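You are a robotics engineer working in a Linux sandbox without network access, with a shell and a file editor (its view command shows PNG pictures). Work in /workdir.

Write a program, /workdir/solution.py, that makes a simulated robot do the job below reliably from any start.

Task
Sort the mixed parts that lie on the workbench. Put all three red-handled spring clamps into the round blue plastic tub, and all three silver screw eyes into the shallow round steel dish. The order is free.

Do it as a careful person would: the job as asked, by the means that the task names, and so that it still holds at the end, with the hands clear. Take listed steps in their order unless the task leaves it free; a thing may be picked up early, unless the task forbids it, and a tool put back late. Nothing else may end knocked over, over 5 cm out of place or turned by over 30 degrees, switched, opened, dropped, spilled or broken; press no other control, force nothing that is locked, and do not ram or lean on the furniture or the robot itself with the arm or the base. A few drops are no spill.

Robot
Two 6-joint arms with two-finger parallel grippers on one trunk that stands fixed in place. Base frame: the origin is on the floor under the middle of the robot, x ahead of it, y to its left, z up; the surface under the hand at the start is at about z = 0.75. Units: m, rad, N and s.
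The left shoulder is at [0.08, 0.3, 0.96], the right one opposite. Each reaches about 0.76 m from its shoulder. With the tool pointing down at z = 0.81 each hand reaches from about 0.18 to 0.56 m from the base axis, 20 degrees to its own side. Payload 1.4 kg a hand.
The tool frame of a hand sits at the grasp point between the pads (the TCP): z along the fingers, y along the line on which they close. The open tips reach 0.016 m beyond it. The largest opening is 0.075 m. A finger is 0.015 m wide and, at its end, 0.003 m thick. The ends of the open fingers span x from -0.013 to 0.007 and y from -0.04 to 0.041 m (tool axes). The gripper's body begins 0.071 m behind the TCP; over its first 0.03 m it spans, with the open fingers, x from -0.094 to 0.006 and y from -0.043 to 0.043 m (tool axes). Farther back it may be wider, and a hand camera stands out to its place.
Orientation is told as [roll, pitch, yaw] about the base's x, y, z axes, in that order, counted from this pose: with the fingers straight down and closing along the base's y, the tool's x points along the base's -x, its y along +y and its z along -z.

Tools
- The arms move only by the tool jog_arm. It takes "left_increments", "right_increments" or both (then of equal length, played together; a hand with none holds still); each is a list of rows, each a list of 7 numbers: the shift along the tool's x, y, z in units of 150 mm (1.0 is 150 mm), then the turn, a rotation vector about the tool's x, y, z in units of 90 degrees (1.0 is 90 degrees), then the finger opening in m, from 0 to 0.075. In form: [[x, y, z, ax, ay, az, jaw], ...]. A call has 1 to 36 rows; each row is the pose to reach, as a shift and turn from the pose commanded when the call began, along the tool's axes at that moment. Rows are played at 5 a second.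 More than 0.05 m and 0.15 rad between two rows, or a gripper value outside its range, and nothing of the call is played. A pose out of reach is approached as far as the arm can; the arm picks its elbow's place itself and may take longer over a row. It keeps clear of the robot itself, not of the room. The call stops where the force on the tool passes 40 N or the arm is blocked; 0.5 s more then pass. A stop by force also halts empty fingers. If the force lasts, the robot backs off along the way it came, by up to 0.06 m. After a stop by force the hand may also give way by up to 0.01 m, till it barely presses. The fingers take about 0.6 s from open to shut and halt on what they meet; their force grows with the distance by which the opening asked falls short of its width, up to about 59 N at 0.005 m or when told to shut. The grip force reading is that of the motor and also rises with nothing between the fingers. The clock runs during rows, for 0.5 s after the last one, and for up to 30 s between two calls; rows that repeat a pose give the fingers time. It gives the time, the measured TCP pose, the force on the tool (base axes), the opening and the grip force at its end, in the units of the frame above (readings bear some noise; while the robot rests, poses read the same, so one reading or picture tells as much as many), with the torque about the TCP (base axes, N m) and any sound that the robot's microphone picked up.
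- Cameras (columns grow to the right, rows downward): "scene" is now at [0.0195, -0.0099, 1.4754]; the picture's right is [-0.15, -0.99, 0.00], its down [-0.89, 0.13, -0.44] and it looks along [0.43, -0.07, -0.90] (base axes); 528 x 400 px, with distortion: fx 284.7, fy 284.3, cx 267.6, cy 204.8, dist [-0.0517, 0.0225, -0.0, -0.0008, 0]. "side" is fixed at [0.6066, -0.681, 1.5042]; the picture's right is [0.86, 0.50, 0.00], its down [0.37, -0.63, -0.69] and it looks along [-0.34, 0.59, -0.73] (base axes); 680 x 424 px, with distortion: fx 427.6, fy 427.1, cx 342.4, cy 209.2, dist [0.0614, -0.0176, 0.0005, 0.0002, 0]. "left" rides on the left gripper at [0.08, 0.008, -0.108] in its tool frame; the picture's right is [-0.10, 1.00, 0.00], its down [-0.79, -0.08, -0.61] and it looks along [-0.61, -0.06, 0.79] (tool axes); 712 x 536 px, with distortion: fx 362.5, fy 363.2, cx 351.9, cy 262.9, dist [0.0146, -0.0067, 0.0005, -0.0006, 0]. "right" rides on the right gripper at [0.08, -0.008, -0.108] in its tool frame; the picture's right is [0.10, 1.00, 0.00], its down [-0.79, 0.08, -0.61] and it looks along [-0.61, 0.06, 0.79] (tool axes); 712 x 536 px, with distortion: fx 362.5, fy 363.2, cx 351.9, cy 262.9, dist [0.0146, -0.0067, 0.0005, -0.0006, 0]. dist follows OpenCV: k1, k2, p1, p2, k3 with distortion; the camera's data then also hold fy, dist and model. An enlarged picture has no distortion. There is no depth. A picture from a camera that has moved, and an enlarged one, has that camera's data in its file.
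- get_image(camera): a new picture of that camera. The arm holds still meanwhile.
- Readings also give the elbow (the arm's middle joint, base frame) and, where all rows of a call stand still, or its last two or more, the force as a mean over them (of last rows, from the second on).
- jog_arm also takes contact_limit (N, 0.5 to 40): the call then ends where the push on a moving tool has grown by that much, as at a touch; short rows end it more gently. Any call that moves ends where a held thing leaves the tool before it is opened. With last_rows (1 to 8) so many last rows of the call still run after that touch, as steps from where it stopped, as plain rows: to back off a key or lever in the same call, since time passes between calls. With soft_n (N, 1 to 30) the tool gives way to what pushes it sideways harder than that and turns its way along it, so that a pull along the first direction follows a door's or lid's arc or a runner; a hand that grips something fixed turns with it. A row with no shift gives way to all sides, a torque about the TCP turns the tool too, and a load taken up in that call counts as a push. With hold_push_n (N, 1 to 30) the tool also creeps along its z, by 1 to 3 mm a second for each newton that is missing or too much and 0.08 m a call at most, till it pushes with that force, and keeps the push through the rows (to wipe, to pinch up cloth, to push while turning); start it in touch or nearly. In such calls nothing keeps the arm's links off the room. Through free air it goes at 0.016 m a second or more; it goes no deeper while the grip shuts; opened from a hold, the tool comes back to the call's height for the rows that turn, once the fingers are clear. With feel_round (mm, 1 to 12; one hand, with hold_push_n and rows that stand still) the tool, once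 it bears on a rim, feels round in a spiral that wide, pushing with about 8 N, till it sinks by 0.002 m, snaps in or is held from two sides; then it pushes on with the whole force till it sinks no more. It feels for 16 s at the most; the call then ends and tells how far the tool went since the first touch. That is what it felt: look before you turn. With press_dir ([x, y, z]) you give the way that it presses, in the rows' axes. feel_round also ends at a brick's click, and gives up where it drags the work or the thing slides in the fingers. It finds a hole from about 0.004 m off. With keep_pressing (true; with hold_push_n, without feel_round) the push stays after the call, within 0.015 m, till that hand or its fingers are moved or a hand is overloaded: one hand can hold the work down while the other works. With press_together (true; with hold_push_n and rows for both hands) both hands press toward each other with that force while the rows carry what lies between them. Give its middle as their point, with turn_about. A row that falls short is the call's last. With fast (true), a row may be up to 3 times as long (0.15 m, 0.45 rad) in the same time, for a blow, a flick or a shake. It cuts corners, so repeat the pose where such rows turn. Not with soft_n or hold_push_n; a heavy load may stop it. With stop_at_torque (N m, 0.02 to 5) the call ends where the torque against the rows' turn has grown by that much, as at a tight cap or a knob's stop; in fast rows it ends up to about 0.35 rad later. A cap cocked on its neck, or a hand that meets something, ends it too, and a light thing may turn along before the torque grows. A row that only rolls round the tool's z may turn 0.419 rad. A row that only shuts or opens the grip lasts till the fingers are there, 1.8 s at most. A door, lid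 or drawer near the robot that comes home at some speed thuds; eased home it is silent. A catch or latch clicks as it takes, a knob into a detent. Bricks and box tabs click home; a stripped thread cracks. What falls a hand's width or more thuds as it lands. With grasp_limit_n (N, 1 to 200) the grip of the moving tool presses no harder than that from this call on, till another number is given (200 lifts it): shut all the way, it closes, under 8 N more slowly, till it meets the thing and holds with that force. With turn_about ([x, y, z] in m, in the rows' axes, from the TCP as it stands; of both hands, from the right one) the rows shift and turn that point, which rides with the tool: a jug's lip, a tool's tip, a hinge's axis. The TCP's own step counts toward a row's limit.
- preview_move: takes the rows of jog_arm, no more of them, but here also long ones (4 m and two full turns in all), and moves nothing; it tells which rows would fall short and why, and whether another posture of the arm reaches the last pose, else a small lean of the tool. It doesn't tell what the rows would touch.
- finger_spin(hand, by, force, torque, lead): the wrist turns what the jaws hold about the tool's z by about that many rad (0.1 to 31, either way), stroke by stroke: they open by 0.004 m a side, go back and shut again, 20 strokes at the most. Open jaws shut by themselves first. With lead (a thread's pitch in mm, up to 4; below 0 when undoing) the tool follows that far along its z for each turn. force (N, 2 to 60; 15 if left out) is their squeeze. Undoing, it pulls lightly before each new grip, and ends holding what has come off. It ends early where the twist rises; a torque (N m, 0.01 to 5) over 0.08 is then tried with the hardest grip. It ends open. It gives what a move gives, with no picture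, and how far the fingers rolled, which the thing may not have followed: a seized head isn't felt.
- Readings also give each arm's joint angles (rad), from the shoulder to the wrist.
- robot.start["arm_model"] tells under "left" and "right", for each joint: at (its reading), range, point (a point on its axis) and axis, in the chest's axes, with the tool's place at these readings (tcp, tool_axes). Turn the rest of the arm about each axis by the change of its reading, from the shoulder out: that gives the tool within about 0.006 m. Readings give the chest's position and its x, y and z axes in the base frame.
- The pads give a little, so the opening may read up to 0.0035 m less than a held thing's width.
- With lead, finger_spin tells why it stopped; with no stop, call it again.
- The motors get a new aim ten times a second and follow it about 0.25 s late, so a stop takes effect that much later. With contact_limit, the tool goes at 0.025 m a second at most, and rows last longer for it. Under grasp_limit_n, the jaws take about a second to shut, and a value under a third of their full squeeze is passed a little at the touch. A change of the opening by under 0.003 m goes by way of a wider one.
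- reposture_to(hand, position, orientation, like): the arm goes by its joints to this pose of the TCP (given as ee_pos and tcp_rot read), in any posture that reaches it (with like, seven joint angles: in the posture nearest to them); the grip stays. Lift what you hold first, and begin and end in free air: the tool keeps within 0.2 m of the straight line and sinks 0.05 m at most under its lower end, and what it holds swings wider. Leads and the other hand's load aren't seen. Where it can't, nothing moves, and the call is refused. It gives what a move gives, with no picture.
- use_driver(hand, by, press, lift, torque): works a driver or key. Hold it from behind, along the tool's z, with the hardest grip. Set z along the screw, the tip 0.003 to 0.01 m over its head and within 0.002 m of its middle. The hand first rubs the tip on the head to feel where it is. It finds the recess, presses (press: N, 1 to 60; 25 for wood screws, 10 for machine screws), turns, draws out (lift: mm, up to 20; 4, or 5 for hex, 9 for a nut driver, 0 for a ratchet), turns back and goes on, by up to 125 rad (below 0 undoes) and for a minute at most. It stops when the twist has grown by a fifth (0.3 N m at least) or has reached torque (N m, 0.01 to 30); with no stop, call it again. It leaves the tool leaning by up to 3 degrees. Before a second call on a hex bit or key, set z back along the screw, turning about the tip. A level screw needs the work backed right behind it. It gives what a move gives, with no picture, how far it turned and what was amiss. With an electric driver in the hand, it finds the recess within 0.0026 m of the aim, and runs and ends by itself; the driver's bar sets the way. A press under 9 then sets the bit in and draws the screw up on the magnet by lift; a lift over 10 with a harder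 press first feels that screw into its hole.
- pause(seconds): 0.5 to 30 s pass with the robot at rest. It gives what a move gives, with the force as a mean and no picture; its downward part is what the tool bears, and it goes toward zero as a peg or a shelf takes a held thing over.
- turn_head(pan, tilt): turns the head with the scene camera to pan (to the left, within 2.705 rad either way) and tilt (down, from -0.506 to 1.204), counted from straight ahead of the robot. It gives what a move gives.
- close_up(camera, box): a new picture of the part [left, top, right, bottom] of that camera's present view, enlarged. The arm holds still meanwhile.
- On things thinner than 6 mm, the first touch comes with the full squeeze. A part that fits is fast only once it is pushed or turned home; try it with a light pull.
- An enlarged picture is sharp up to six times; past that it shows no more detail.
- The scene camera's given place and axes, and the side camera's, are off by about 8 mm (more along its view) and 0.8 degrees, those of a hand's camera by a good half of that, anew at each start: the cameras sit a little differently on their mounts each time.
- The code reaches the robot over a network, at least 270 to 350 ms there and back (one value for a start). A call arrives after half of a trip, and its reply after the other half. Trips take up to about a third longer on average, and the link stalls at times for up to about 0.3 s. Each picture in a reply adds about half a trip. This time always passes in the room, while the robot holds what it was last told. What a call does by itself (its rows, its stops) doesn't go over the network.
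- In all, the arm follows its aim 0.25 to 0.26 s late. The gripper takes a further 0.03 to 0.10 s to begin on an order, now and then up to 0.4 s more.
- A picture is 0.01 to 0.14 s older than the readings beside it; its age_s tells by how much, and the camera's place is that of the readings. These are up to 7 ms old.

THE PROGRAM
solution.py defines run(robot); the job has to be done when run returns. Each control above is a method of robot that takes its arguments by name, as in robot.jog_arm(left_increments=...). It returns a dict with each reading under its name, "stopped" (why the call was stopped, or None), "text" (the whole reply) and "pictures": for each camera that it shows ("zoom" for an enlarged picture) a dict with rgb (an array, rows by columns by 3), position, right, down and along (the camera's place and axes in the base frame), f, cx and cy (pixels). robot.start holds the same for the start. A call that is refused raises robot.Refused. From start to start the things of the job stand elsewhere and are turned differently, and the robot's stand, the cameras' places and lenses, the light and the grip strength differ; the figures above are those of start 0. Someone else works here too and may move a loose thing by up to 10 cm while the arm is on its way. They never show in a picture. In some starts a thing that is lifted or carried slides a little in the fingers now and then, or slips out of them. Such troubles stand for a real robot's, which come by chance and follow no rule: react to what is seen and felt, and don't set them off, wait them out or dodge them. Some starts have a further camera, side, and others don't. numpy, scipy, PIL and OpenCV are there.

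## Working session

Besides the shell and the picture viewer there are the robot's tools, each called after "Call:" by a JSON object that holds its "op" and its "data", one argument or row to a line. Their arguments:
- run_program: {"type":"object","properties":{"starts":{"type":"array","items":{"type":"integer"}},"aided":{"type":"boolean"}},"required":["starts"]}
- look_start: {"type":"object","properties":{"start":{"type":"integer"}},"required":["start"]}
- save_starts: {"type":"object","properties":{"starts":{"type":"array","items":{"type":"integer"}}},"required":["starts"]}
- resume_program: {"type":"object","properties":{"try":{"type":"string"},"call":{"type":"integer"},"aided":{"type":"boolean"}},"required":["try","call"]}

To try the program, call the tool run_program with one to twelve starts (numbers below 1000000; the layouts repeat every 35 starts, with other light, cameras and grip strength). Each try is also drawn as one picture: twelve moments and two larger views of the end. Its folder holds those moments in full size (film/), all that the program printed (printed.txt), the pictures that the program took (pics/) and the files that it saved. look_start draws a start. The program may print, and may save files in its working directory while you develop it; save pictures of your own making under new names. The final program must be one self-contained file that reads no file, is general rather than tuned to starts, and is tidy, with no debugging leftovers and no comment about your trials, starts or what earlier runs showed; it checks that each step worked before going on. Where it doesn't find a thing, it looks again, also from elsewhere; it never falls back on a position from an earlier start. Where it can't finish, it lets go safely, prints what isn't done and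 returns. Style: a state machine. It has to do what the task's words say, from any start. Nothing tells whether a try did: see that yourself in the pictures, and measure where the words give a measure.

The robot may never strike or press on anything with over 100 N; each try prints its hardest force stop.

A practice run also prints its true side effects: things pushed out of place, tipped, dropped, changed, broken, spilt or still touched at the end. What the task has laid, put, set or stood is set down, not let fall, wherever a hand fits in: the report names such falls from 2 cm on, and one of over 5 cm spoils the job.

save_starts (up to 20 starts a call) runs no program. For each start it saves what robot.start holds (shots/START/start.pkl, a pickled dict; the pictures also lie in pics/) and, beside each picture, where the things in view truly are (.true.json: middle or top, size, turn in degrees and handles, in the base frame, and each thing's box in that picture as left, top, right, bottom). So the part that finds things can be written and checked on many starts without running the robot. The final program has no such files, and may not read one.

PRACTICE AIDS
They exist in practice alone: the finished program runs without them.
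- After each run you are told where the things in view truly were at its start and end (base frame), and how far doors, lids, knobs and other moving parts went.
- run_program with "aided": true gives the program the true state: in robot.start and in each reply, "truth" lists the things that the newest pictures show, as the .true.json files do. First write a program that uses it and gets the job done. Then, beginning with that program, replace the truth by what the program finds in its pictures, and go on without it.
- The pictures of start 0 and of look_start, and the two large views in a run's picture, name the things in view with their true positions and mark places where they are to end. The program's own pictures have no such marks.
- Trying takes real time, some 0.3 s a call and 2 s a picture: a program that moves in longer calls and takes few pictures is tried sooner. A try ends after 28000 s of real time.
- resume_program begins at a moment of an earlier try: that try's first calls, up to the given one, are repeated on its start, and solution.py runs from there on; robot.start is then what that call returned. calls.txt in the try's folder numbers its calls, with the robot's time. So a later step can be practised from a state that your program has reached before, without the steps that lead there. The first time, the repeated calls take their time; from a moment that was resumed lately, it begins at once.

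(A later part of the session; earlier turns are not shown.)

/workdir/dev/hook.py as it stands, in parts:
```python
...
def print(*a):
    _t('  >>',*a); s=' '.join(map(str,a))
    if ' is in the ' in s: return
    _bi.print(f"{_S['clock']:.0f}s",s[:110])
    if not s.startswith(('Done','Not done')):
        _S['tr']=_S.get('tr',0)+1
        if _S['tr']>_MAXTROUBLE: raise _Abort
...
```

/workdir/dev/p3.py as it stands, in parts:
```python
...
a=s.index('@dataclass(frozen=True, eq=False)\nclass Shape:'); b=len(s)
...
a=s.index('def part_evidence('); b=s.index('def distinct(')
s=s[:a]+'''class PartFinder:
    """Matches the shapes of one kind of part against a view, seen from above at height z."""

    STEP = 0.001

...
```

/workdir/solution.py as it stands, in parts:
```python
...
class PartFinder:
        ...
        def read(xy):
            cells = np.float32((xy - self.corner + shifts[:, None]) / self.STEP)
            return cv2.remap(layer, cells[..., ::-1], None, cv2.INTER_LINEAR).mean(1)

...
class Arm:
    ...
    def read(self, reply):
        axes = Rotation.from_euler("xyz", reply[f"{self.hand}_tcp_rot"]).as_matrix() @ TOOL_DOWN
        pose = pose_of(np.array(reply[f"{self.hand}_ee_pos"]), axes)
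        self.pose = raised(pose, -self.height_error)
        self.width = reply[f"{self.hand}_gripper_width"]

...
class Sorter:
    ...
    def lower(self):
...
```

Call:
{"op": "run_program", "data": {
  "starts": [35062,82076,164887,245039,319310,404431,490077,587625,665047,746670,863816,972212]
}}

```text
start 35062: the program ran to its end; ended at 367 s after 201 calls; force stops 0; side effects: none; picture: runs/024_start35062/film.png
truly, at the start (base frame, m): spring clamp middle [0.349, -0.158, 0.756], turned 126.0 degrees; nut tub middle [0.478, -0.109, 0.792], turned -105.0 degrees; spring clamp middle [0.482, -0.386, 0.756], turned 128.0 degrees; spring clamp middle [0.326, -0.248, 0.756], turned -149.0 degrees; screw eye middle [0.483, 0.372, 0.753], turned -83.0 degrees; steel parts dish middle [0.505, 0.122, 0.771], turned -88.0 degrees; screw eye middle [0.324, 0.051, 0.753], turned -125.0 degrees; screw eye middle [0.375, 0.313, 0.753], turned -144.0 degrees; clamp lever middle [0.362, -0.148, 0.756], turned to -0.0 degrees (shut 0.0, open 27.0); clamp lever middle [0.317, -0.235, 0.756], turned to -0.0 degrees (shut 0.0, open 27.0); clamp lever middle [0.494, -0.375, 0.756], turned to -0.0 degrees (shut 0.0, open 27.0)
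truly, at the end (base frame, m): spring clamp middle [0.49, -0.095, 0.771], turned -140.0 degrees; nut tub middle [0.482, -0.1, 0.792], turned -101.0 degrees; spring clamp middle [0.494, -0.101, 0.782], turned -152.0 degrees; spring clamp middle [0.492, -0.105, 0.76], turned -154.0 degrees; screw eye middle [0.504, 0.119, 0.767], turned -22.0 degrees; steel parts dish middle [0.505, 0.122, 0.771], turned -88.0 degrees; screw eye middle [0.514, 0.142, 0.767], turned 167.0 degrees; screw eye middle [0.493, 0.098, 0.767], turned 149.0 degrees
truly, parts that move: clamp lever turns from 0 (shut) to 27 (open) degrees: -0 at the start, -0 to -0 on the way, -0 at the end; clamp lever turns from 0 (shut) to 27 (open) degrees: -0 at the start, -0 to -0 on the way, -0 at the end; clamp lever turns from 0 (shut) to 27 (open) degrees: -0 at the start, -0 to -0 on the way, -0 at the end; capture button slides from 0 (shut) to 2 (open) mm: -0 at the start, -0 to -0 on the way, -0 at the end; clamp lever turns from 0 (shut) to 27 (open) degrees: -0 at the start, -0 to -0 on the way, -0 at the end; clamp lever turns from 0 (shut) to 27 (open) degrees: 27 at the start, 27 to 27 on the way, 27 at the end; clamp lever turns from 0 (shut) to 27 (open) degrees: 27 at the start, 27 to 27 on the way, 27 at the end; clamp lever turns from 0 (shut) to 27 (open) degrees: 27 at the start, 27 to 27 on the way, 27 at the end
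spring clamp 1 is in the tub
screw eye 1 is in the dish
spring clamp 2 is in the tub
screw eye 2 is in the dish
screw eye 3 is in the dish
spring clamp 3 is in the tub
Done: the spring clamps are in the tub
Done: the screw eyes are in the dish

start 82076: the program ran to its end; ended at 390 s after 209 calls; force stops 0; side effects: none; picture: runs/024_start82076/film.png
truly, at the start (base frame, m): spring clamp middle [0.466, -0.099, 0.756], turned 94.0 degrees; nut tub middle [0.559, -0.155, 0.792], turned -107.0 degrees; spring clamp middle [0.571, -0.396, 0.756], turned 51.0 degrees; spring clamp middle [0.514, -0.312, 0.756], turned 153.0 degrees; screw eye middle [0.465, 0.304, 0.753], turned -85.0 degrees; steel parts dish middle [0.543, 0.086, 0.771], turned -10.0 degrees; screw eye middle [0.379, 0.026, 0.753], turned 9.0 degrees; screw eye middle [0.553, 0.225, 0.753], turned 7.0 degrees; clamp lever middle [0.481, -0.097, 0.756], turned to -0.0 degrees (shut 0.0, open 27.0); clamp lever middle [0.52, -0.297, 0.756], turned to -0.0 degrees (shut 0.0, open 27.0); clamp tray middle [0.662, 0.36, 0.766], turned -90.0 degrees
truly, at the end (base frame, m): spring clamp middle [0.56, -0.143, 0.773], turned 17.0 degrees; nut tub middle [0.558, -0.151, 0.792], turned -107.0 degrees; spring clamp middle [0.541, -0.151, 0.781], turned 12.0 degrees; spring clamp middle [0.571, -0.156, 0.76], turned -166.0 degrees; screw eye middle [0.542, 0.061, 0.767], turned -29.0 degrees; steel parts dish middle [0.543, 0.086, 0.771], turned -10.0 degrees; screw eye middle [0.555, 0.096, 0.767], turned -25.0 degrees; screw eye middle [0.548, 0.078, 0.772], turned -28.0 degrees
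truly, parts that move: clamp lever turns from 0 (shut) to 27 (open) degrees: -0 at the start, -0 to -0 on the way, -0 at the end; clamp lever turns from 0 (shut) to 27 (open) degrees: -0 at the start, -0 to -0 on the way, -0 at the end; clamp lever turns from 0 (shut) to 27 (open) degrees: -0 at the start, -0 to -0 on the way, -0 at the end; clamp lever turns from 0 (shut) to 27 (open) degrees: -0 at the start, -0 to -0 on the way, -0 at the end; capture button slides from 0 (shut) to 2 (open) mm: -0 at the start, -0 to -0 on the way, -0 at the end; clamp lever turns from 0 (shut) to 27 (open) degrees: 27 at the start, 27 to 27 on the way, 27 at the end; clamp lever turns from 0 (shut) to 27 (open) degrees: 27 at the start, 27 to 27 on the way, 27 at the end; clamp lever turns from 0 (shut) to 27 (open) degrees: 27 at the start, 27 to 27 on the way, 27 at the end
screw eye 1 is in the dish
screw eye 2 is in the dish
spring clamp 1 is in the tub
screw eye 3 is in the dish
spring clamp 2 is in the tub
spring clamp 3 is in the tub
Done: the spring clamps are in the tub
Done: the screw eyes are in the dish

start 164887: the program ran to its end; ended at 366 s after 203 calls; force stops 0; side effects: none; picture: runs/024_start164887/film.png
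truly, at the start (base frame, m): spring clamp middle [0.427, -0.182, 0.756], turned 106.0 degrees; nut tub middle [0.557, -0.179, 0.792], turned 163.0 degrees; spring clamp middle [0.551, -0.434, 0.756], turned -14.0 degrees; spring clamp middle [0.38, -0.198, 0.756], turned 87.0 degrees; screw eye middle [0.498, 0.2, 0.753], turned -39.0 degrees; steel parts dish middle [0.532, 0.006, 0.771], turned 87.0 degrees; screw eye middle [0.364, -0.038, 0.753], turned 76.0 degrees; screw eye middle [0.431, 0.325, 0.753], turned 167.0 degrees; clamp lever middle [0.548, -0.449, 0.756], turned to -0.0 degrees (shut 0.0, open 27.0); clamp lever middle [0.396, -0.198, 0.756], turned to -0.0 degrees (shut 0.0, open 27.0); clamp tray middle [0.662, 0.36, 0.766], turned -90.0 degrees
truly, at the end (base frame, m): spring clamp middle [0.566, -0.184, 0.772], turned 178.0 degrees; nut tub middle [0.559, -0.18, 0.792], turned 162.0 degrees; spring clamp middle [0.564, -0.171, 0.784], turned 11.0 degrees; spring clamp middle [0.56, -0.171, 0.76], turned 8.0 degrees; screw eye middle [0.529, 0.005, 0.774], turned -31.0 degrees; steel parts dish middle [0.532, 0.006, 0.771], turned 87.0 degrees; screw eye middle [0.534, 0.022, 0.767], turned 35.0 degrees; screw eye middle [0.526, -0.019, 0.767], turned 158.0 degrees
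truly, parts that move: clamp lever turns from 0 (shut) to 27 (open) degrees: -0 at the start, -0 to -0 on the way, -0 at the end; clamp lever turns from 0 (shut) to 27 (open) degrees: -0 at the start, -0 to -0 on the way, -0 at the end; clamp lever turns from 0 (shut) to 27 (open) degrees: -0 at the start, -0 to -0 on the way, -0 at the end; clamp lever turns from 0 (shut) to 27 (open) degrees: 27 at the start, 27 to 27 on the way, 27 at the end; clamp lever turns from 0 (shut) to 27 (open) degrees: 27 at the start, 27 to 27 on the way, 27 at the end; clamp lever turns from 0 (shut) to 27 (open) degrees: 27 at the start, 27 to 27 on the way, 27 at the end; clamp lever turns from 0 (shut) to 27 (open) degrees: 27 at the start, 27 to 27 on the way, 27 at the end; clamp lever turns from 0 (shut) to 27 (open) degrees: 27 at the start, 27 to 27 on the way, 27 at the end
screw eye 1 is in the dish
spring clamp 1 is in the tub
screw eye 2 is in the dish
spring clamp 2 is in the tub
screw eye 3 is in the dish
spring clamp 3 is in the tub
Done: the spring clamps are in the tub
Done: the screw eyes are in the dish

start 245039: the program ran to its end; ended at 367 s after 203 calls; force stops 0; side effects: none; picture: runs/024_start245039/film.png
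truly, at the start (base frame, m): spring clamp middle [0.338, -0.243, 0.756], turned -115.0 degrees; nut tub middle [0.511, -0.168, 0.792], turned 17.0 degrees; spring clamp middle [0.408, -0.351, 0.756], turned 45.0 degrees; spring clamp middle [0.49, -0.358, 0.756], turned -11.0 degrees; screw eye middle [0.533, 0.228, 0.753], turned 126.0 degrees; steel parts dish middle [0.467, 0.008, 0.771], turned 175.0 degrees; screw eye middle [0.395, 0.151, 0.753], turned -25.0 degrees; screw eye middle [0.31, 0.232, 0.753], turned -79.0 degrees; clamp lever middle [0.323, -0.237, 0.756], turned to -0.0 degrees (shut 0.0, open 27.0); clamp lever middle [0.419, -0.361, 0.756], turned to -0.0 degrees (shut 0.0, open 27.0); clamp lever middle [0.488, -0.373, 0.756], turned to -0.0 degrees (shut 0.0, open 27.0); clamp tray middle [0.612, 0.36, 0.766], turned -90.0 degrees
truly, at the end (base frame, m): spring clamp middle [0.522, -0.17, 0.76], turned -160.0 degrees; nut tub middle [0.517, -0.163, 0.792], turned 18.0 degrees; spring clamp middle [0.518, -0.155, 0.772], turned 20.0 degrees; spring clamp middle [0.519, -0.153, 0.784], turned 21.0 degrees; screw eye middle [0.458, 0.011, 0.767], turned 147.0 degrees; steel parts dish middle [0.467, 0.008, 0.771], turned 175.0 degrees; screw eye middle [0.462, -0.018, 0.767], turned -35.0 degrees; screw eye middle [0.481, 0.019, 0.767], turned -34.0 degrees
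truly, parts that move: clamp lever turns from 0 (shut) to 27 (open) degrees: -0 at the start, -0 to -0 on the way, -0 at the end; clamp lever turns from 0 (shut) to 27 (open) degrees: -0 at the start, -0 to -0 on the way, -0 at the end; clamp lever turns from 0 (shut) to 27 (open) degrees: -0 at the start, -0 to -0 on the way, -0 at the end; clamp lever turns from 0 (shut) to 27 (open) degrees: 27 at the start, 27 to 27 on the way, 27 at the end; clamp lever turns from 0 (shut) to 27 (open) degrees: 27 at the start, 27 to 27 on the way, 27 at the end; clamp lever turns from 0 (shut) to 27 (open) degrees: 27 at the start, 27 to 27 on the way, 27 at the end; clamp lever turns from 0 (shut) to 27 (open) degrees: 27 at the start, 27 to 27 on the way, 27 at the end; clamp lever turns from 0 (shut) to 27 (open) degrees: 27 at the start, 27 to 27 on the way, 27 at the end
screw eye 1 is in the dish
spring clamp 1 is in the tub
screw eye 2 is in the dish
spring clamp 2 is in the tub
screw eye 3 is in the dish
spring clamp 3 is in the tub
Done: the spring clamps are in the tub
Done: the screw eyes are in the dish

start 319310: the program ran to its end; ended at 378 s after 201 calls; force stops 0; side effects: none; picture: runs/024_start319310/film.png
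truly, at the start (base frame, m): spring clamp middle [0.314, -0.294, 0.756], turned 137.0 degrees; nut tub middle [0.418, -0.241, 0.792], turned -11.0 degrees; spring clamp middle [0.451, -0.467, 0.756], turned -66.0 degrees; spring clamp middle [0.376, -0.383, 0.756], turned -161.0 degrees; screw eye middle [0.449, 0.141, 0.753], turned 118.0 degrees; steel parts dish middle [0.445, -0.002, 0.771], turned -4.0 degrees; screw eye middle [0.29, -0.095, 0.753], turned 18.0 degrees; screw eye middle [0.334, 0.28, 0.753], turned 23.0 degrees; clamp lever middle [0.324, -0.281, 0.756], turned to -0.0 degrees (shut 0.0, open 27.0); clamp lever middle [0.371, -0.368, 0.756], turned to -0.0 degrees (shut 0.0, open 27.0); clamp lever middle [0.437, -0.474, 0.756], turned to -0.0 degrees (shut 0.0, open 27.0); clamp tray middle [0.562, 0.31, 0.766], turned -90.0 degrees; eye tray middle [0.562, 0.465, 0.766], turned -90.0 degrees
truly, at the end (base frame, m): spring clamp middle [0.437, -0.247, 0.783], turned -171.0 degrees; nut tub middle [0.422, -0.24, 0.792], turned -12.0 degrees; spring clamp middle [0.423, -0.229, 0.772], turned 11.0 degrees; spring clamp middle [0.435, -0.248, 0.76], turned -178.0 degrees; screw eye middle [0.452, 0.0, 0.772], turned 144.0 degrees; steel parts dish middle [0.445, -0.002, 0.771], turned -4.0 degrees; screw eye middle [0.44, 0.016, 0.767], turned 40.0 degrees; screw eye middle [0.442, -0.023, 0.771], turned -39.0 degrees
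truly, parts that move: clamp lever turns from 0 (shut) to 27 (open) degrees: -0 at the start, -0 to -0 on the way, -0 at the end; clamp lever turns from 0 (shut) to 27 (open) degrees: -0 at the start, -0 to -0 on the way, -0 at the end; clamp lever turns from 0 (shut) to 27 (open) degrees: -0 at the start, -0 to -0 on the way, -0 at the end; capture button slides from 0 (shut) to 2 (open) mm: -0 at the start, -0 to -0 on the way, -0 at the end; clamp lever turns from 0 (shut) to 27 (open) degrees: 27 at the start, 27 to 27 on the way, 27 at the end; clamp lever turns from 0 (shut) to 27 (open) degrees: 27 at the start, 27 to 27 on the way, 27 at the end; clamp lever turns from 0 (shut) to 27 (open) degrees: 27 at the start, 27 to 27 on the way, 27 at the end; clamp lever turns from 0 (shut) to 27 (open) degrees: 27 at the start, 27 to 27 on the way, 27 at the end
screw eye 1 is in the dish
screw eye 2 is in the dish
spring clamp 1 is in the tub
screw eye 3 is in the dish
spring clamp 2 is in the tub
spring clamp 3 is in the tub
Done: the spring clamps are in the tub
Done: the screw eyes are in the dish

start 404431: the program ran to its end; ended at 379 s after 207 calls; force stops 0; side effects: none; picture: runs/024_start404431/film.png
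truly, at the start (base frame, m): spring clamp middle [0.329, -0.343, 0.756], turned 85.0 degrees; nut tub middle [0.385, -0.185, 0.792], turned 155.0 degrees; spring clamp middle [0.543, -0.453, 0.756], turned 136.0 degrees; spring clamp middle [0.402, -0.34, 0.756], turned -92.0 degrees; screw eye middle [0.439, 0.297, 0.753], turned -12.0 degrees; steel parts dish middle [0.497, 0.031, 0.771], turned -85.0 degrees; screw eye middle [0.33, 0.025, 0.753], turned -104.0 degrees; screw eye middle [0.49, 0.177, 0.753], turned -122.0 degrees; clamp lever middle [0.345, -0.344, 0.756], turned to -0.0 degrees (shut 0.0, open 27.0); clamp lever middle [0.386, -0.34, 0.756], turned to -0.0 degrees (shut 0.0, open 27.0)
truly, at the end (base frame, m): spring clamp middle [0.389, -0.173, 0.76], turned 17.0 degrees; nut tub middle [0.387, -0.182, 0.792], turned 154.0 degrees; spring clamp middle [0.393, -0.186, 0.784], turned -159.0 degrees; spring clamp middle [0.386, -0.174, 0.772], turned 18.0 degrees; screw eye middle [0.483, 0.01, 0.769], turned -26.0 degrees; steel parts dish middle [0.497, 0.031, 0.771], turned -85.0 degrees; screw eye middle [0.485, 0.046, 0.767], turned -137.0 degrees; screw eye middle [0.492, 0.035, 0.772], turned 149.0 degrees
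truly, parts that move: clamp lever turns from 0 (shut) to 27 (open) degrees: -0 at the start, -0 to -0 on the way, -0 at the end; clamp lever turns from 0 (shut) to 27 (open) degrees: -0 at the start, -0 to -0 on the way, -0 at the end; clamp lever turns from 0 (shut) to 27 (open) degrees: -0 at the start, -0 to -0 on the way, -0 at the end; capture button slides from 0 (shut) to 2 (open) mm: -0 at the start, -0 to -0 on the way, -0 at the end; clamp lever turns from 0 (shut) to 27 (open) degrees: 27 at the start, 27 to 27 on the way, 27 at the end; clamp lever turns from 0 (shut) to 27 (open) degrees: 27 at the start, 27 to 27 on the way, 27 at the end; clamp lever turns from 0 (shut) to 27 (open) degrees: 27 at the start, 27 to 27 on the way, 27 at the end; clamp lever turns from 0 (shut) to 27 (open) degrees: 27 at the start, 27 to 27 on the way, 27 at the end
screw eye 1 is in the dish
spring clamp 1 is in the tub
spring clamp 2 is in the tub
screw eye 2 is in the dish
screw eye 3 is in the dish
spring clamp 3 is in the tub
Done: the spring clamps are in the tub
Done: the screw eyes are in the dish

start 490077: the program ran to its end; ended at 347 s after 195 calls; force stops 0; side effects: none; picture: runs/024_start490077/film.png
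truly, at the start (base frame, m): spring clamp middle [0.295, -0.164, 0.756], turned -88.0 degrees; nut tub middle [0.416, -0.122, 0.792], turned 110.0 degrees; spring clamp middle [0.422, -0.271, 0.756], turned -10.0 degrees; spring clamp middle [0.442, -0.341, 0.756], turned 132.0 degrees; screw eye middle [0.284, 0.195, 0.753], turned -145.0 degrees; steel parts dish middle [0.43, 0.05, 0.771], turned -90.0 degrees; screw eye middle [0.268, -0.011, 0.753], turned 94.0 degrees; screw eye middle [0.321, 0.327, 0.753], turned -76.0 degrees; clamp lever middle [0.279, -0.165, 0.756], turned to -0.0 degrees (shut 0.0, open 27.0); clamp lever middle [0.42, -0.286, 0.756], turned to -0.0 degrees (shut 0.0, open 27.0); clamp lever middle [0.454, -0.33, 0.756], turned to -0.0 degrees (shut 0.0, open 27.0); clamp tray middle [0.562, 0.36, 0.766], turned -90.0 degrees; eye tray middle [0.562, 0.515, 0.766], turned -90.0 degrees
truly, at the end (base frame, m): spring clamp middle [0.429, -0.118, 0.76], turned -151.0 degrees; nut tub middle [0.42, -0.116, 0.792], turned 115.0 degrees; spring clamp middle [0.419, -0.109, 0.772], turned 31.0 degrees; spring clamp middle [0.431, -0.117, 0.784], turned -148.0 degrees; screw eye middle [0.422, 0.025, 0.767], turned 140.0 degrees; steel parts dish middle [0.43, 0.05, 0.771], turned -90.0 degrees; screw eye middle [0.441, 0.075, 0.767], turned 150.0 degrees; screw eye middle [0.426, 0.049, 0.767], turned -40.0 degrees
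truly, parts that move: clamp lever turns from 0 (shut) to 27 (open) degrees: -0 at the start, -0 to -0 on the way, -0 at the end; clamp lever turns from 0 (shut) to 27 (open) degrees: -0 at the start, -0 to -0 on the way, -0 at the end; clamp lever turns from 0 (shut) to 27 (open) degrees: -0 at the start, -0 to -0 on the way, -0 at the end; capture button slides from 0 (shut) to 2 (open) mm: -0 at the start, -0 to -0 on the way, -0 at the end; clamp lever turns from 0 (shut) to 27 (open) degrees: 27 at the start, 27 to 27 on the way, 27 at the end; clamp lever turns from 0 (shut) to 27 (open) degrees: 27 at the start, 27 to 27 on the way, 27 at the end; clamp lever turns from 0 (shut) to 27 (open) degrees: 27 at the start, 27 to 27 on the way, 27 at the end; clamp lever turns from 0 (shut) to 27 (open) degrees: 27 at the start, 27 to 27 on the way, 27 at the end
screw eye 1 is in the dish
screw eye 2 is in the dish
spring clamp 1 is in the tub
screw eye 3 is in the dish
spring clamp 2 is in the tub
spring clamp 3 is in the tub
Done: the spring clamps are in the tub
Done: the screw eyes are in the dish

start 587625: the program ran to its end; ended at 375 s after 207 calls; force stops 0; side effects: none; picture: runs/024_start587625/film.png
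truly, at the start (base frame, m): spring clamp middle [0.365, -0.229, 0.756], turned -32.0 degrees; nut tub middle [0.487, -0.067, 0.792], turned -38.0 degrees; spring clamp middle [0.574, -0.216, 0.756], turned -162.0 degrees; spring clamp middle [0.464, -0.202, 0.756], turned -174.0 degrees; screw eye middle [0.492, 0.222, 0.753], turned -155.0 degrees; steel parts dish middle [0.53, 0.1, 0.771], turned -90.0 degrees; screw eye middle [0.405, 0.202, 0.753], turned -81.0 degrees; screw eye middle [0.421, 0.324, 0.753], turned 144.0 degrees; clamp lever middle [0.357, -0.243, 0.756], turned to -0.0 degrees (shut 0.0, open 27.0); clamp lever middle [0.461, -0.187, 0.756], turned to -0.0 degrees (shut 0.0, open 27.0); clamp lever middle [0.569, -0.201, 0.756], turned to -0.0 degrees (shut 0.0, open 27.0)
truly, at the end (base frame, m): spring clamp middle [0.483, -0.043, 0.76], turned 26.0 degrees; nut tub middle [0.485, -0.054, 0.792], turned -38.0 degrees; spring clamp middle [0.495, -0.054, 0.784], turned -151.0 degrees; spring clamp middle [0.5, -0.054, 0.772], turned -154.0 degrees; screw eye middle [0.53, 0.097, 0.77], turned 151.0 degrees; steel parts dish middle [0.53, 0.1, 0.771], turned -90.0 degrees; screw eye middle [0.542, 0.116, 0.767], turned -28.0 degrees; screw eye middle [0.518, 0.083, 0.767], turned 150.0 degrees
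truly, parts that move: clamp lever turns from 0 (shut) to 27 (open) degrees: -0 at the start, -0 to -0 on the way, -0 at the end; clamp lever turns from 0 (shut) to 27 (open) degrees: -0 at the start, -0 to -0 on the way, -0 at the end; clamp lever turns from 0 (shut) to 27 (open) degrees: -0 at the start, -0 to -0 on the way, -0 at the end; clamp lever turns from 0 (shut) to 27 (open) degrees: 27 at the start, 27 to 27 on the way, 27 at the end; clamp lever turns from 0 (shut) to 27 (open) degrees: 27 at the start, 27 to 27 on the way, 27 at the end; clamp lever turns from 0 (shut) to 27 (open) degrees: 27 at the start, 27 to 27 on the way, 27 at the end; clamp lever turns from 0 (shut) to 27 (open) degrees: 27 at the start, 27 to 27 on the way, 27 at the end; clamp lever turns from 0 (shut) to 27 (open) degrees: 27 at the start, 27 to 27 on the way, 27 at the end
spring clamp 1 is in the tub
screw eye 1 is in the dish
screw eye 2 is in the dish
spring clamp 2 is in the tub
screw eye 3 is in the dish
spring clamp 3 is in the tub
Done: the spring clamps are in the tub
Done: the screw eyes are in the dish

start 665047: the program ran to its end; ended at 359 s after 199 calls; force stops 0; side effects: none; picture: runs/024_start665047/film.png
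truly, at the start (base frame, m): spring clamp middle [0.327, -0.161, 0.756], turned -143.0 degrees; nut tub middle [0.501, -0.27, 0.792], turned -118.0 degrees; spring clamp middle [0.543, -0.422, 0.756], turned 127.0 degrees; spring clamp middle [0.432, -0.428, 0.756], turned 102.0 degrees; screw eye middle [0.426, 0.148, 0.753], turned 27.0 degrees; steel parts dish middle [0.494, 0.0, 0.771], turned 172.0 degrees; screw eye middle [0.338, 0.125, 0.753], turned 92.0 degrees; screw eye middle [0.362, 0.254, 0.753], turned 103.0 degrees; clamp lever middle [0.316, -0.149, 0.756], turned to -0.0 degrees (shut 0.0, open 27.0); clamp lever middle [0.447, -0.423, 0.756], turned to -0.0 degrees (shut 0.0, open 27.0); clamp lever middle [0.555, -0.412, 0.756], turned to -0.0 degrees (shut 0.0, open 27.0); clamp tray middle [0.612, 0.31, 0.766], turned -90.0 degrees; eye tray middle [0.612, 0.465, 0.766], turned -90.0 degrees
truly, at the end (base frame, m): spring clamp middle [0.516, -0.274, 0.76], turned -172.0 degrees; nut tub middle [0.507, -0.267, 0.792], turned -114.0 degrees; spring clamp middle [0.514, -0.275, 0.784], turned -176.0 degrees; spring clamp middle [0.514, -0.272, 0.772], turned -168.0 degrees; screw eye middle [0.486, 0.005, 0.767], turned -33.0 degrees; steel parts dish middle [0.494, 0.0, 0.771], turned 172.0 degrees; screw eye middle [0.508, 0.019, 0.767], turned 151.0 degrees; screw eye middle [0.477, -0.02, 0.767], turned 142.0 degrees
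truly, parts that move: clamp lever turns from 0 (shut) to 27 (open) degrees: -0 at the start, -0 to -0 on the way, -0 at the end; clamp lever turns from 0 (shut) to 27 (open) degrees: -0 at the start, -0 to -0 on the way, -0 at the end; clamp lever turns from 0 (shut) to 27 (open) degrees: -0 at the start, -0 to -0 on the way, -0 at the end; clamp lever turns from 0 (shut) to 27 (open) degrees: -0 at the start, -0 to -0 on the way, -0 at the end; clamp lever turns from 0 (shut) to 27 (open) degrees: 27 at the start, 27 to 27 on the way, 27 at the end; clamp lever turns from 0 (shut) to 27 (open) degrees: 27 at the start, 27 to 27 on the way, 27 at the end; clamp lever turns from 0 (shut) to 27 (open) degrees: 27 at the start, 27 to 27 on the way, 27 at the end; capture button slides from 0 (shut) to 2 (open) mm: -0 at the start, -0 to -0 on the way, -0 at the end
spring clamp 1 is in the tub
screw eye 1 is in the dish
screw eye 2 is in the dish
screw eye 3 is in the dish
spring clamp 2 is in the tub
spring clamp 3 is in the tub
Done: the spring clamps are in the tub
Done: the screw eyes are in the dish

start 746670: the program ran to its end; ended at 351 s after 195 calls; force stops 0; side effects: none; picture: runs/024_start746670/film.png
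truly, at the start (base frame, m): spring clamp middle [0.382, -0.099, 0.756], turned 50.0 degrees; nut tub middle [0.512, -0.144, 0.792], turned 81.0 degrees; spring clamp middle [0.436, -0.391, 0.756], turned -109.0 degrees; spring clamp middle [0.386, -0.191, 0.756], turned -107.0 degrees; screw eye middle [0.433, 0.314, 0.753], turned -74.0 degrees; steel parts dish middle [0.456, 0.026, 0.771], turned 177.0 degrees; screw eye middle [0.318, -0.009, 0.753], turned -91.0 degrees; screw eye middle [0.374, 0.165, 0.753], turned 65.0 degrees; clamp lever middle [0.371, -0.187, 0.756], turned to -0.0 degrees (shut 0.0, open 27.0); clamp lever middle [0.395, -0.109, 0.756], turned to -0.0 degrees (shut 0.0, open 27.0); clamp lever middle [0.421, -0.387, 0.756], turned to -0.0 degrees (shut 0.0, open 27.0)
truly, at the end (base frame, m): spring clamp middle [0.52, -0.141, 0.772], turned 11.0 degrees; nut tub middle [0.517, -0.146, 0.792], turned 77.0 degrees; spring clamp middle [0.528, -0.145, 0.786], turned -171.0 degrees; spring clamp middle [0.524, -0.152, 0.76], turned -168.0 degrees; screw eye middle [0.456, 0.026, 0.774], turned -28.0 degrees; steel parts dish middle [0.456, 0.026, 0.771], turned 177.0 degrees; screw eye middle [0.446, 0.038, 0.767], turned -140.0 degrees; screw eye middle [0.451, 0.006, 0.771], turned -33.0 degrees
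truly, parts that move: clamp lever turns from 0 (shut) to 27 (open) degrees: -0 at the start, -0 to -0 on the way, -0 at the end; clamp lever turns from 0 (shut) to 27 (open) degrees: -0 at the start, -0 to -0 on the way, -0 at the end; clamp lever turns from 0 (shut) to 27 (open) degrees: -0 at the start, -0 to -0 on the way, -0 at the end; clamp lever turns from 0 (shut) to 27 (open) degrees: -0 at the start, -0 to -0 on the way, -0 at the end; clamp lever turns from 0 (shut) to 27 (open) degrees: 27 at the start, 27 to 27 on the way, 27 at the end; clamp lever turns from 0 (shut) to 27 (open) degrees: 27 at the start, 27 to 27 on the way, 27 at the end; clamp lever turns from 0 (shut) to 27 (open) degrees: 27 at the start, 27 to 27 on the way, 27 at the end; clamp lever turns from 0 (shut) to 27 (open) degrees: 27 at the start, 27 to 27 on the way, 27 at the end
screw eye 1 is in the dish
screw eye 2 is in the dish
spring clamp 1 is in the tub
spring clamp 2 is in the tub
screw eye 3 is in the dish
spring clamp 3 is in the tub
Done: the spring clamps are in the tub
Done: the screw eyes are in the dish

start 863816: the program ran to its end; ended at 343 s after 199 calls; force stops 0; side effects: none; picture: runs/024_start863816/film.png
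truly, at the start (base frame, m): spring clamp middle [0.268, -0.175, 0.756], turned 105.0 degrees; nut tub middle [0.463, -0.222, 0.792], turned -173.0 degrees; spring clamp middle [0.334, -0.303, 0.756], turned -179.0 degrees; spring clamp middle [0.306, -0.384, 0.756], turned -65.0 degrees; screw eye middle [0.463, 0.139, 0.753], turned -36.0 degrees; steel parts dish middle [0.434, -0.022, 0.771], turned 12.0 degrees; screw eye middle [0.278, 0.037, 0.753], turned -73.0 degrees; screw eye middle [0.282, 0.179, 0.753], turned 81.0 degrees; clamp lever middle [0.283, -0.17, 0.756], turned to -0.0 degrees (shut 0.0, open 27.0); clamp lever middle [0.333, -0.288, 0.756], turned to -0.0 degrees (shut 0.0, open 27.0); clamp lever middle [0.292, -0.391, 0.756], turned to -0.0 degrees (shut 0.0, open 27.0); clamp tray middle [0.562, 0.31, 0.766], turned -90.0 degrees; eye tray middle [0.562, 0.465, 0.766], turned -90.0 degrees
truly, at the end (base frame, m): spring clamp middle [0.462, -0.213, 0.76], turned 4.0 degrees; nut tub middle [0.463, -0.222, 0.792], turned -173.0 degrees; spring clamp middle [0.468, -0.231, 0.784], turned -170.0 degrees; spring clamp middle [0.464, -0.213, 0.772], turned 8.0 degrees; screw eye middle [0.428, -0.022, 0.775], turned -39.0 degrees; steel parts dish middle [0.434, -0.022, 0.771], turned 12.0 degrees; screw eye middle [0.447, -0.013, 0.767], turned -36.0 degrees; screw eye middle [0.45, -0.032, 0.772], turned 35.0 degrees
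truly, parts that move: clamp lever turns from 0 (shut) to 27 (open) degrees: -0 at the start, -0 to -0 on the way, -0 at the end; clamp lever turns from 0 (shut) to 27 (open) degrees: -0 at the start, -0 to -0 on the way, -0 at the end; clamp lever turns from 0 (shut) to 27 (open) degrees: -0 at the start, -0 to -0 on the way, -0 at the end; clamp lever turns from 0 (shut) to 27 (open) degrees: 26.5 at the start, 26.5 to 26.5 on the way, 26.5 at the end; clamp lever turns from 0 (shut) to 27 (open) degrees: 26.7 at the start, 26.7 to 26.7 on the way, 26.7 at the end; clamp lever turns from 0 (shut) to 27 (open) degrees: 26.7 at the start, 26.7 to 26.7 on the way, 26.7 at the end; clamp lever turns from 0 (shut) to 27 (open) degrees: 26.7 at the start, 26.7 to 26.7 on the way, 26.7 at the end; clamp lever turns from 0 (shut) to 27 (open) degrees: 26.7 at the start, 26.7 to 26.7 on the way, 26.7 at the end
spring clamp 1 is in the tub
screw eye 1 is in the dish
screw eye 2 is in the dish
spring clamp 2 is in the tub
screw eye 3 is in the dish
spring clamp 3 is in the tub
Done: the spring clamps are in the tub
Done: the screw eyes are in the dish

start 972212: the program ran to its end; ended at 354 s after 197 calls; force stops 0; side effects: none; picture: runs/024_start972212/film.png
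truly, at the start (base frame, m): spring clamp middle [0.394, -0.262, 0.756], turned -79.0 degrees; nut tub middle [0.373, -0.11, 0.792], turned 6.0 degrees; spring clamp middle [0.49, -0.353, 0.756], turned 24.0 degrees; spring clamp middle [0.321, -0.223, 0.756], turned -172.0 degrees; screw eye middle [0.351, 0.198, 0.753], turned 176.0 degrees; steel parts dish middle [0.43, 0.05, 0.771], turned -90.0 degrees; screw eye middle [0.274, 0.038, 0.753], turned -65.0 degrees; screw eye middle [0.343, 0.28, 0.753], turned -154.0 degrees; clamp lever middle [0.318, -0.208, 0.756], turned to -0.0 degrees (shut 0.0, open 27.0); clamp lever middle [0.379, -0.266, 0.756], turned to -0.0 degrees (shut 0.0, open 27.0); clamp tray middle [0.562, 0.36, 0.766], turned -90.0 degrees; clamp lever middle [0.497, -0.367, 0.756], turned to -0.0 degrees (shut 0.0, open 27.0); eye tray middle [0.562, 0.515, 0.766], turned -90.0 degrees
truly, at the end (base frame, m): spring clamp middle [0.37, -0.099, 0.76], turned 29.0 degrees; nut tub middle [0.374, -0.107, 0.792], turned 7.0 degrees; spring clamp middle [0.371, -0.097, 0.772], turned 31.0 degrees; spring clamp middle [0.384, -0.11, 0.784], turned -148.0 degrees; screw eye middle [0.43, 0.05, 0.773], turned 145.0 degrees; steel parts dish middle [0.43, 0.05, 0.771], turned -90.0 degrees; screw eye middle [0.443, 0.059, 0.767], turned -33.0 degrees; screw eye middle [0.416, 0.037, 0.767], turned 143.0 degrees
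truly, parts that move: clamp lever turns from 0 (shut) to 27 (open) degrees: -0 at the start, -0 to -0 on the way, -0 at the end; clamp lever turns from 0 (shut) to 27 (open) degrees: -0 at the start, -0 to -0 on the way, -0 at the end; clamp lever turns from 0 (shut) to 27 (open) degrees: -0 at the start, -0 to -0 on the way, -0 at the end; capture button slides from 0 (shut) to 2 (open) mm: -0 at the start, -0 to -0 on the way, -0 at the end; clamp lever turns from 0 (shut) to 27 (open) degrees: -0 at the start, -0 to -0 on the way, -0 at the end; clamp lever turns from 0 (shut) to 27 (open) degrees: 27 at the start, 27 to 27 on the way, 27 at the end; clamp lever turns from 0 (shut) to 27 (open) degrees: 27 at the start, 27 to 27 on the way, 27 at the end; clamp lever turns from 0 (shut) to 27 (open) degrees: 27 at the start, 27 to 27 on the way, 27 at the end
screw eye 1 is in the dish
screw eye 2 is in the dish
screw eye 3 is in the dish
spring clamp 1 is in the tub
spring clamp 2 is in the tub
spring clamp 3 is in the tub
Done: the spring clamps are in the tub
Done: the screw eyes are in the dish
```

```bash
cd /workdir && cat src/*.py | cmp - solution.py && cmp solution.py runs/024_start35062/solution.py && echo "solution.py is the clean build that ran in 024"; ls runs | grep -c '^024'; ls runs | tail -3; grep -L "Trouble\|Not done" runs/024_*/printed.txt | wc -l
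```

```text
solution.py is the clean build that ran in 024
12
024_start82076
024_start863816
024_start972212
12
```

View /workdir/runs/024_start587625/film.png

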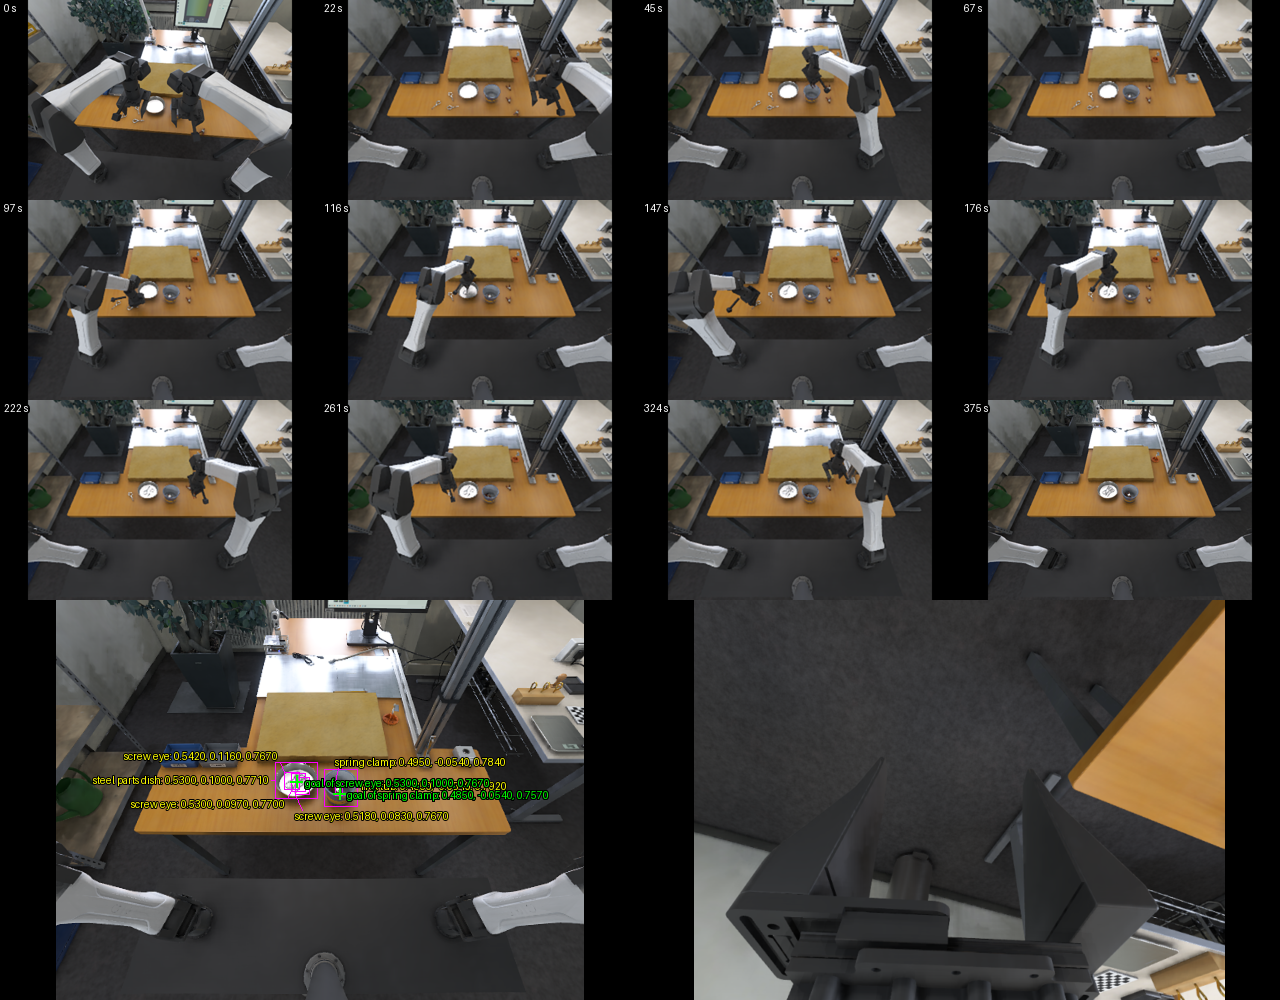

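```bash
cd /workdir && echo "--- words that would betray leftovers:"; grep -n -i -E "truth|aided|debug|todo|pickle|imwrite|open\(|trial|layout|start [0-9]|run [0-9]|sleep" solution.py; echo "--- prints:"; grep -n "print(" solution.py; echo "--- unused names:"; python - <<'E'
import ast,re
s=open('solution.py').read(); t=ast.parse(s)
names=set()
for n in ast.walk(t):
    if isinstance(n,(ast.FunctionDef,ast.ClassDef)): names.add(n.name)
    if isinstance(n,(ast.Import,ast.ImportFrom)): names|={a.asname or a.name for a in n.names}
for n in t.body:
    if isinstance(n,ast.Assign): names|={x.id for x in ast.walk(n.targets[0]) if isinstance(x,ast.Name)}
print([n for n in sorted(names) if len(re.findall(r'\b'+n+r'\b',s,re.I))<2])
import solution as S
print('states without a method:',[x.name for x in S.State if not hasattr(S.Sorter,x.name.lower())])
print('longest line',max(map(len,s.split('\n'))),'lines',s.count('\n'))
E
```

```text
--- words that would betray leftovers:
--- prints:
1152:                print(f"Trouble in {state.name}: {trouble}")
1161:        print(f"{self.grasp.part.kind.name}: {reason}")
1244:                print(f"Not done: set down {count} of the {PARTS_OF_A_KIND} {kind.name}s "
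1247:                print(f"Done: the {kind.name}s are in the {kind.vessel.name}")
1392:            print(f"The {kind.vessel.name} isn't where it was seen")
1429:                print(f"The {vessel.name} isn't where it was a moment ago")
1465:            print(f"{kind.name}: it stayed between the fingers")
1473:            print(f"{kind.name} {self.sorted[kind]} is in the {vessel.name}")
--- unused names:
[]
states without a method: ['DONE']
longest line 100 lines 1494
```

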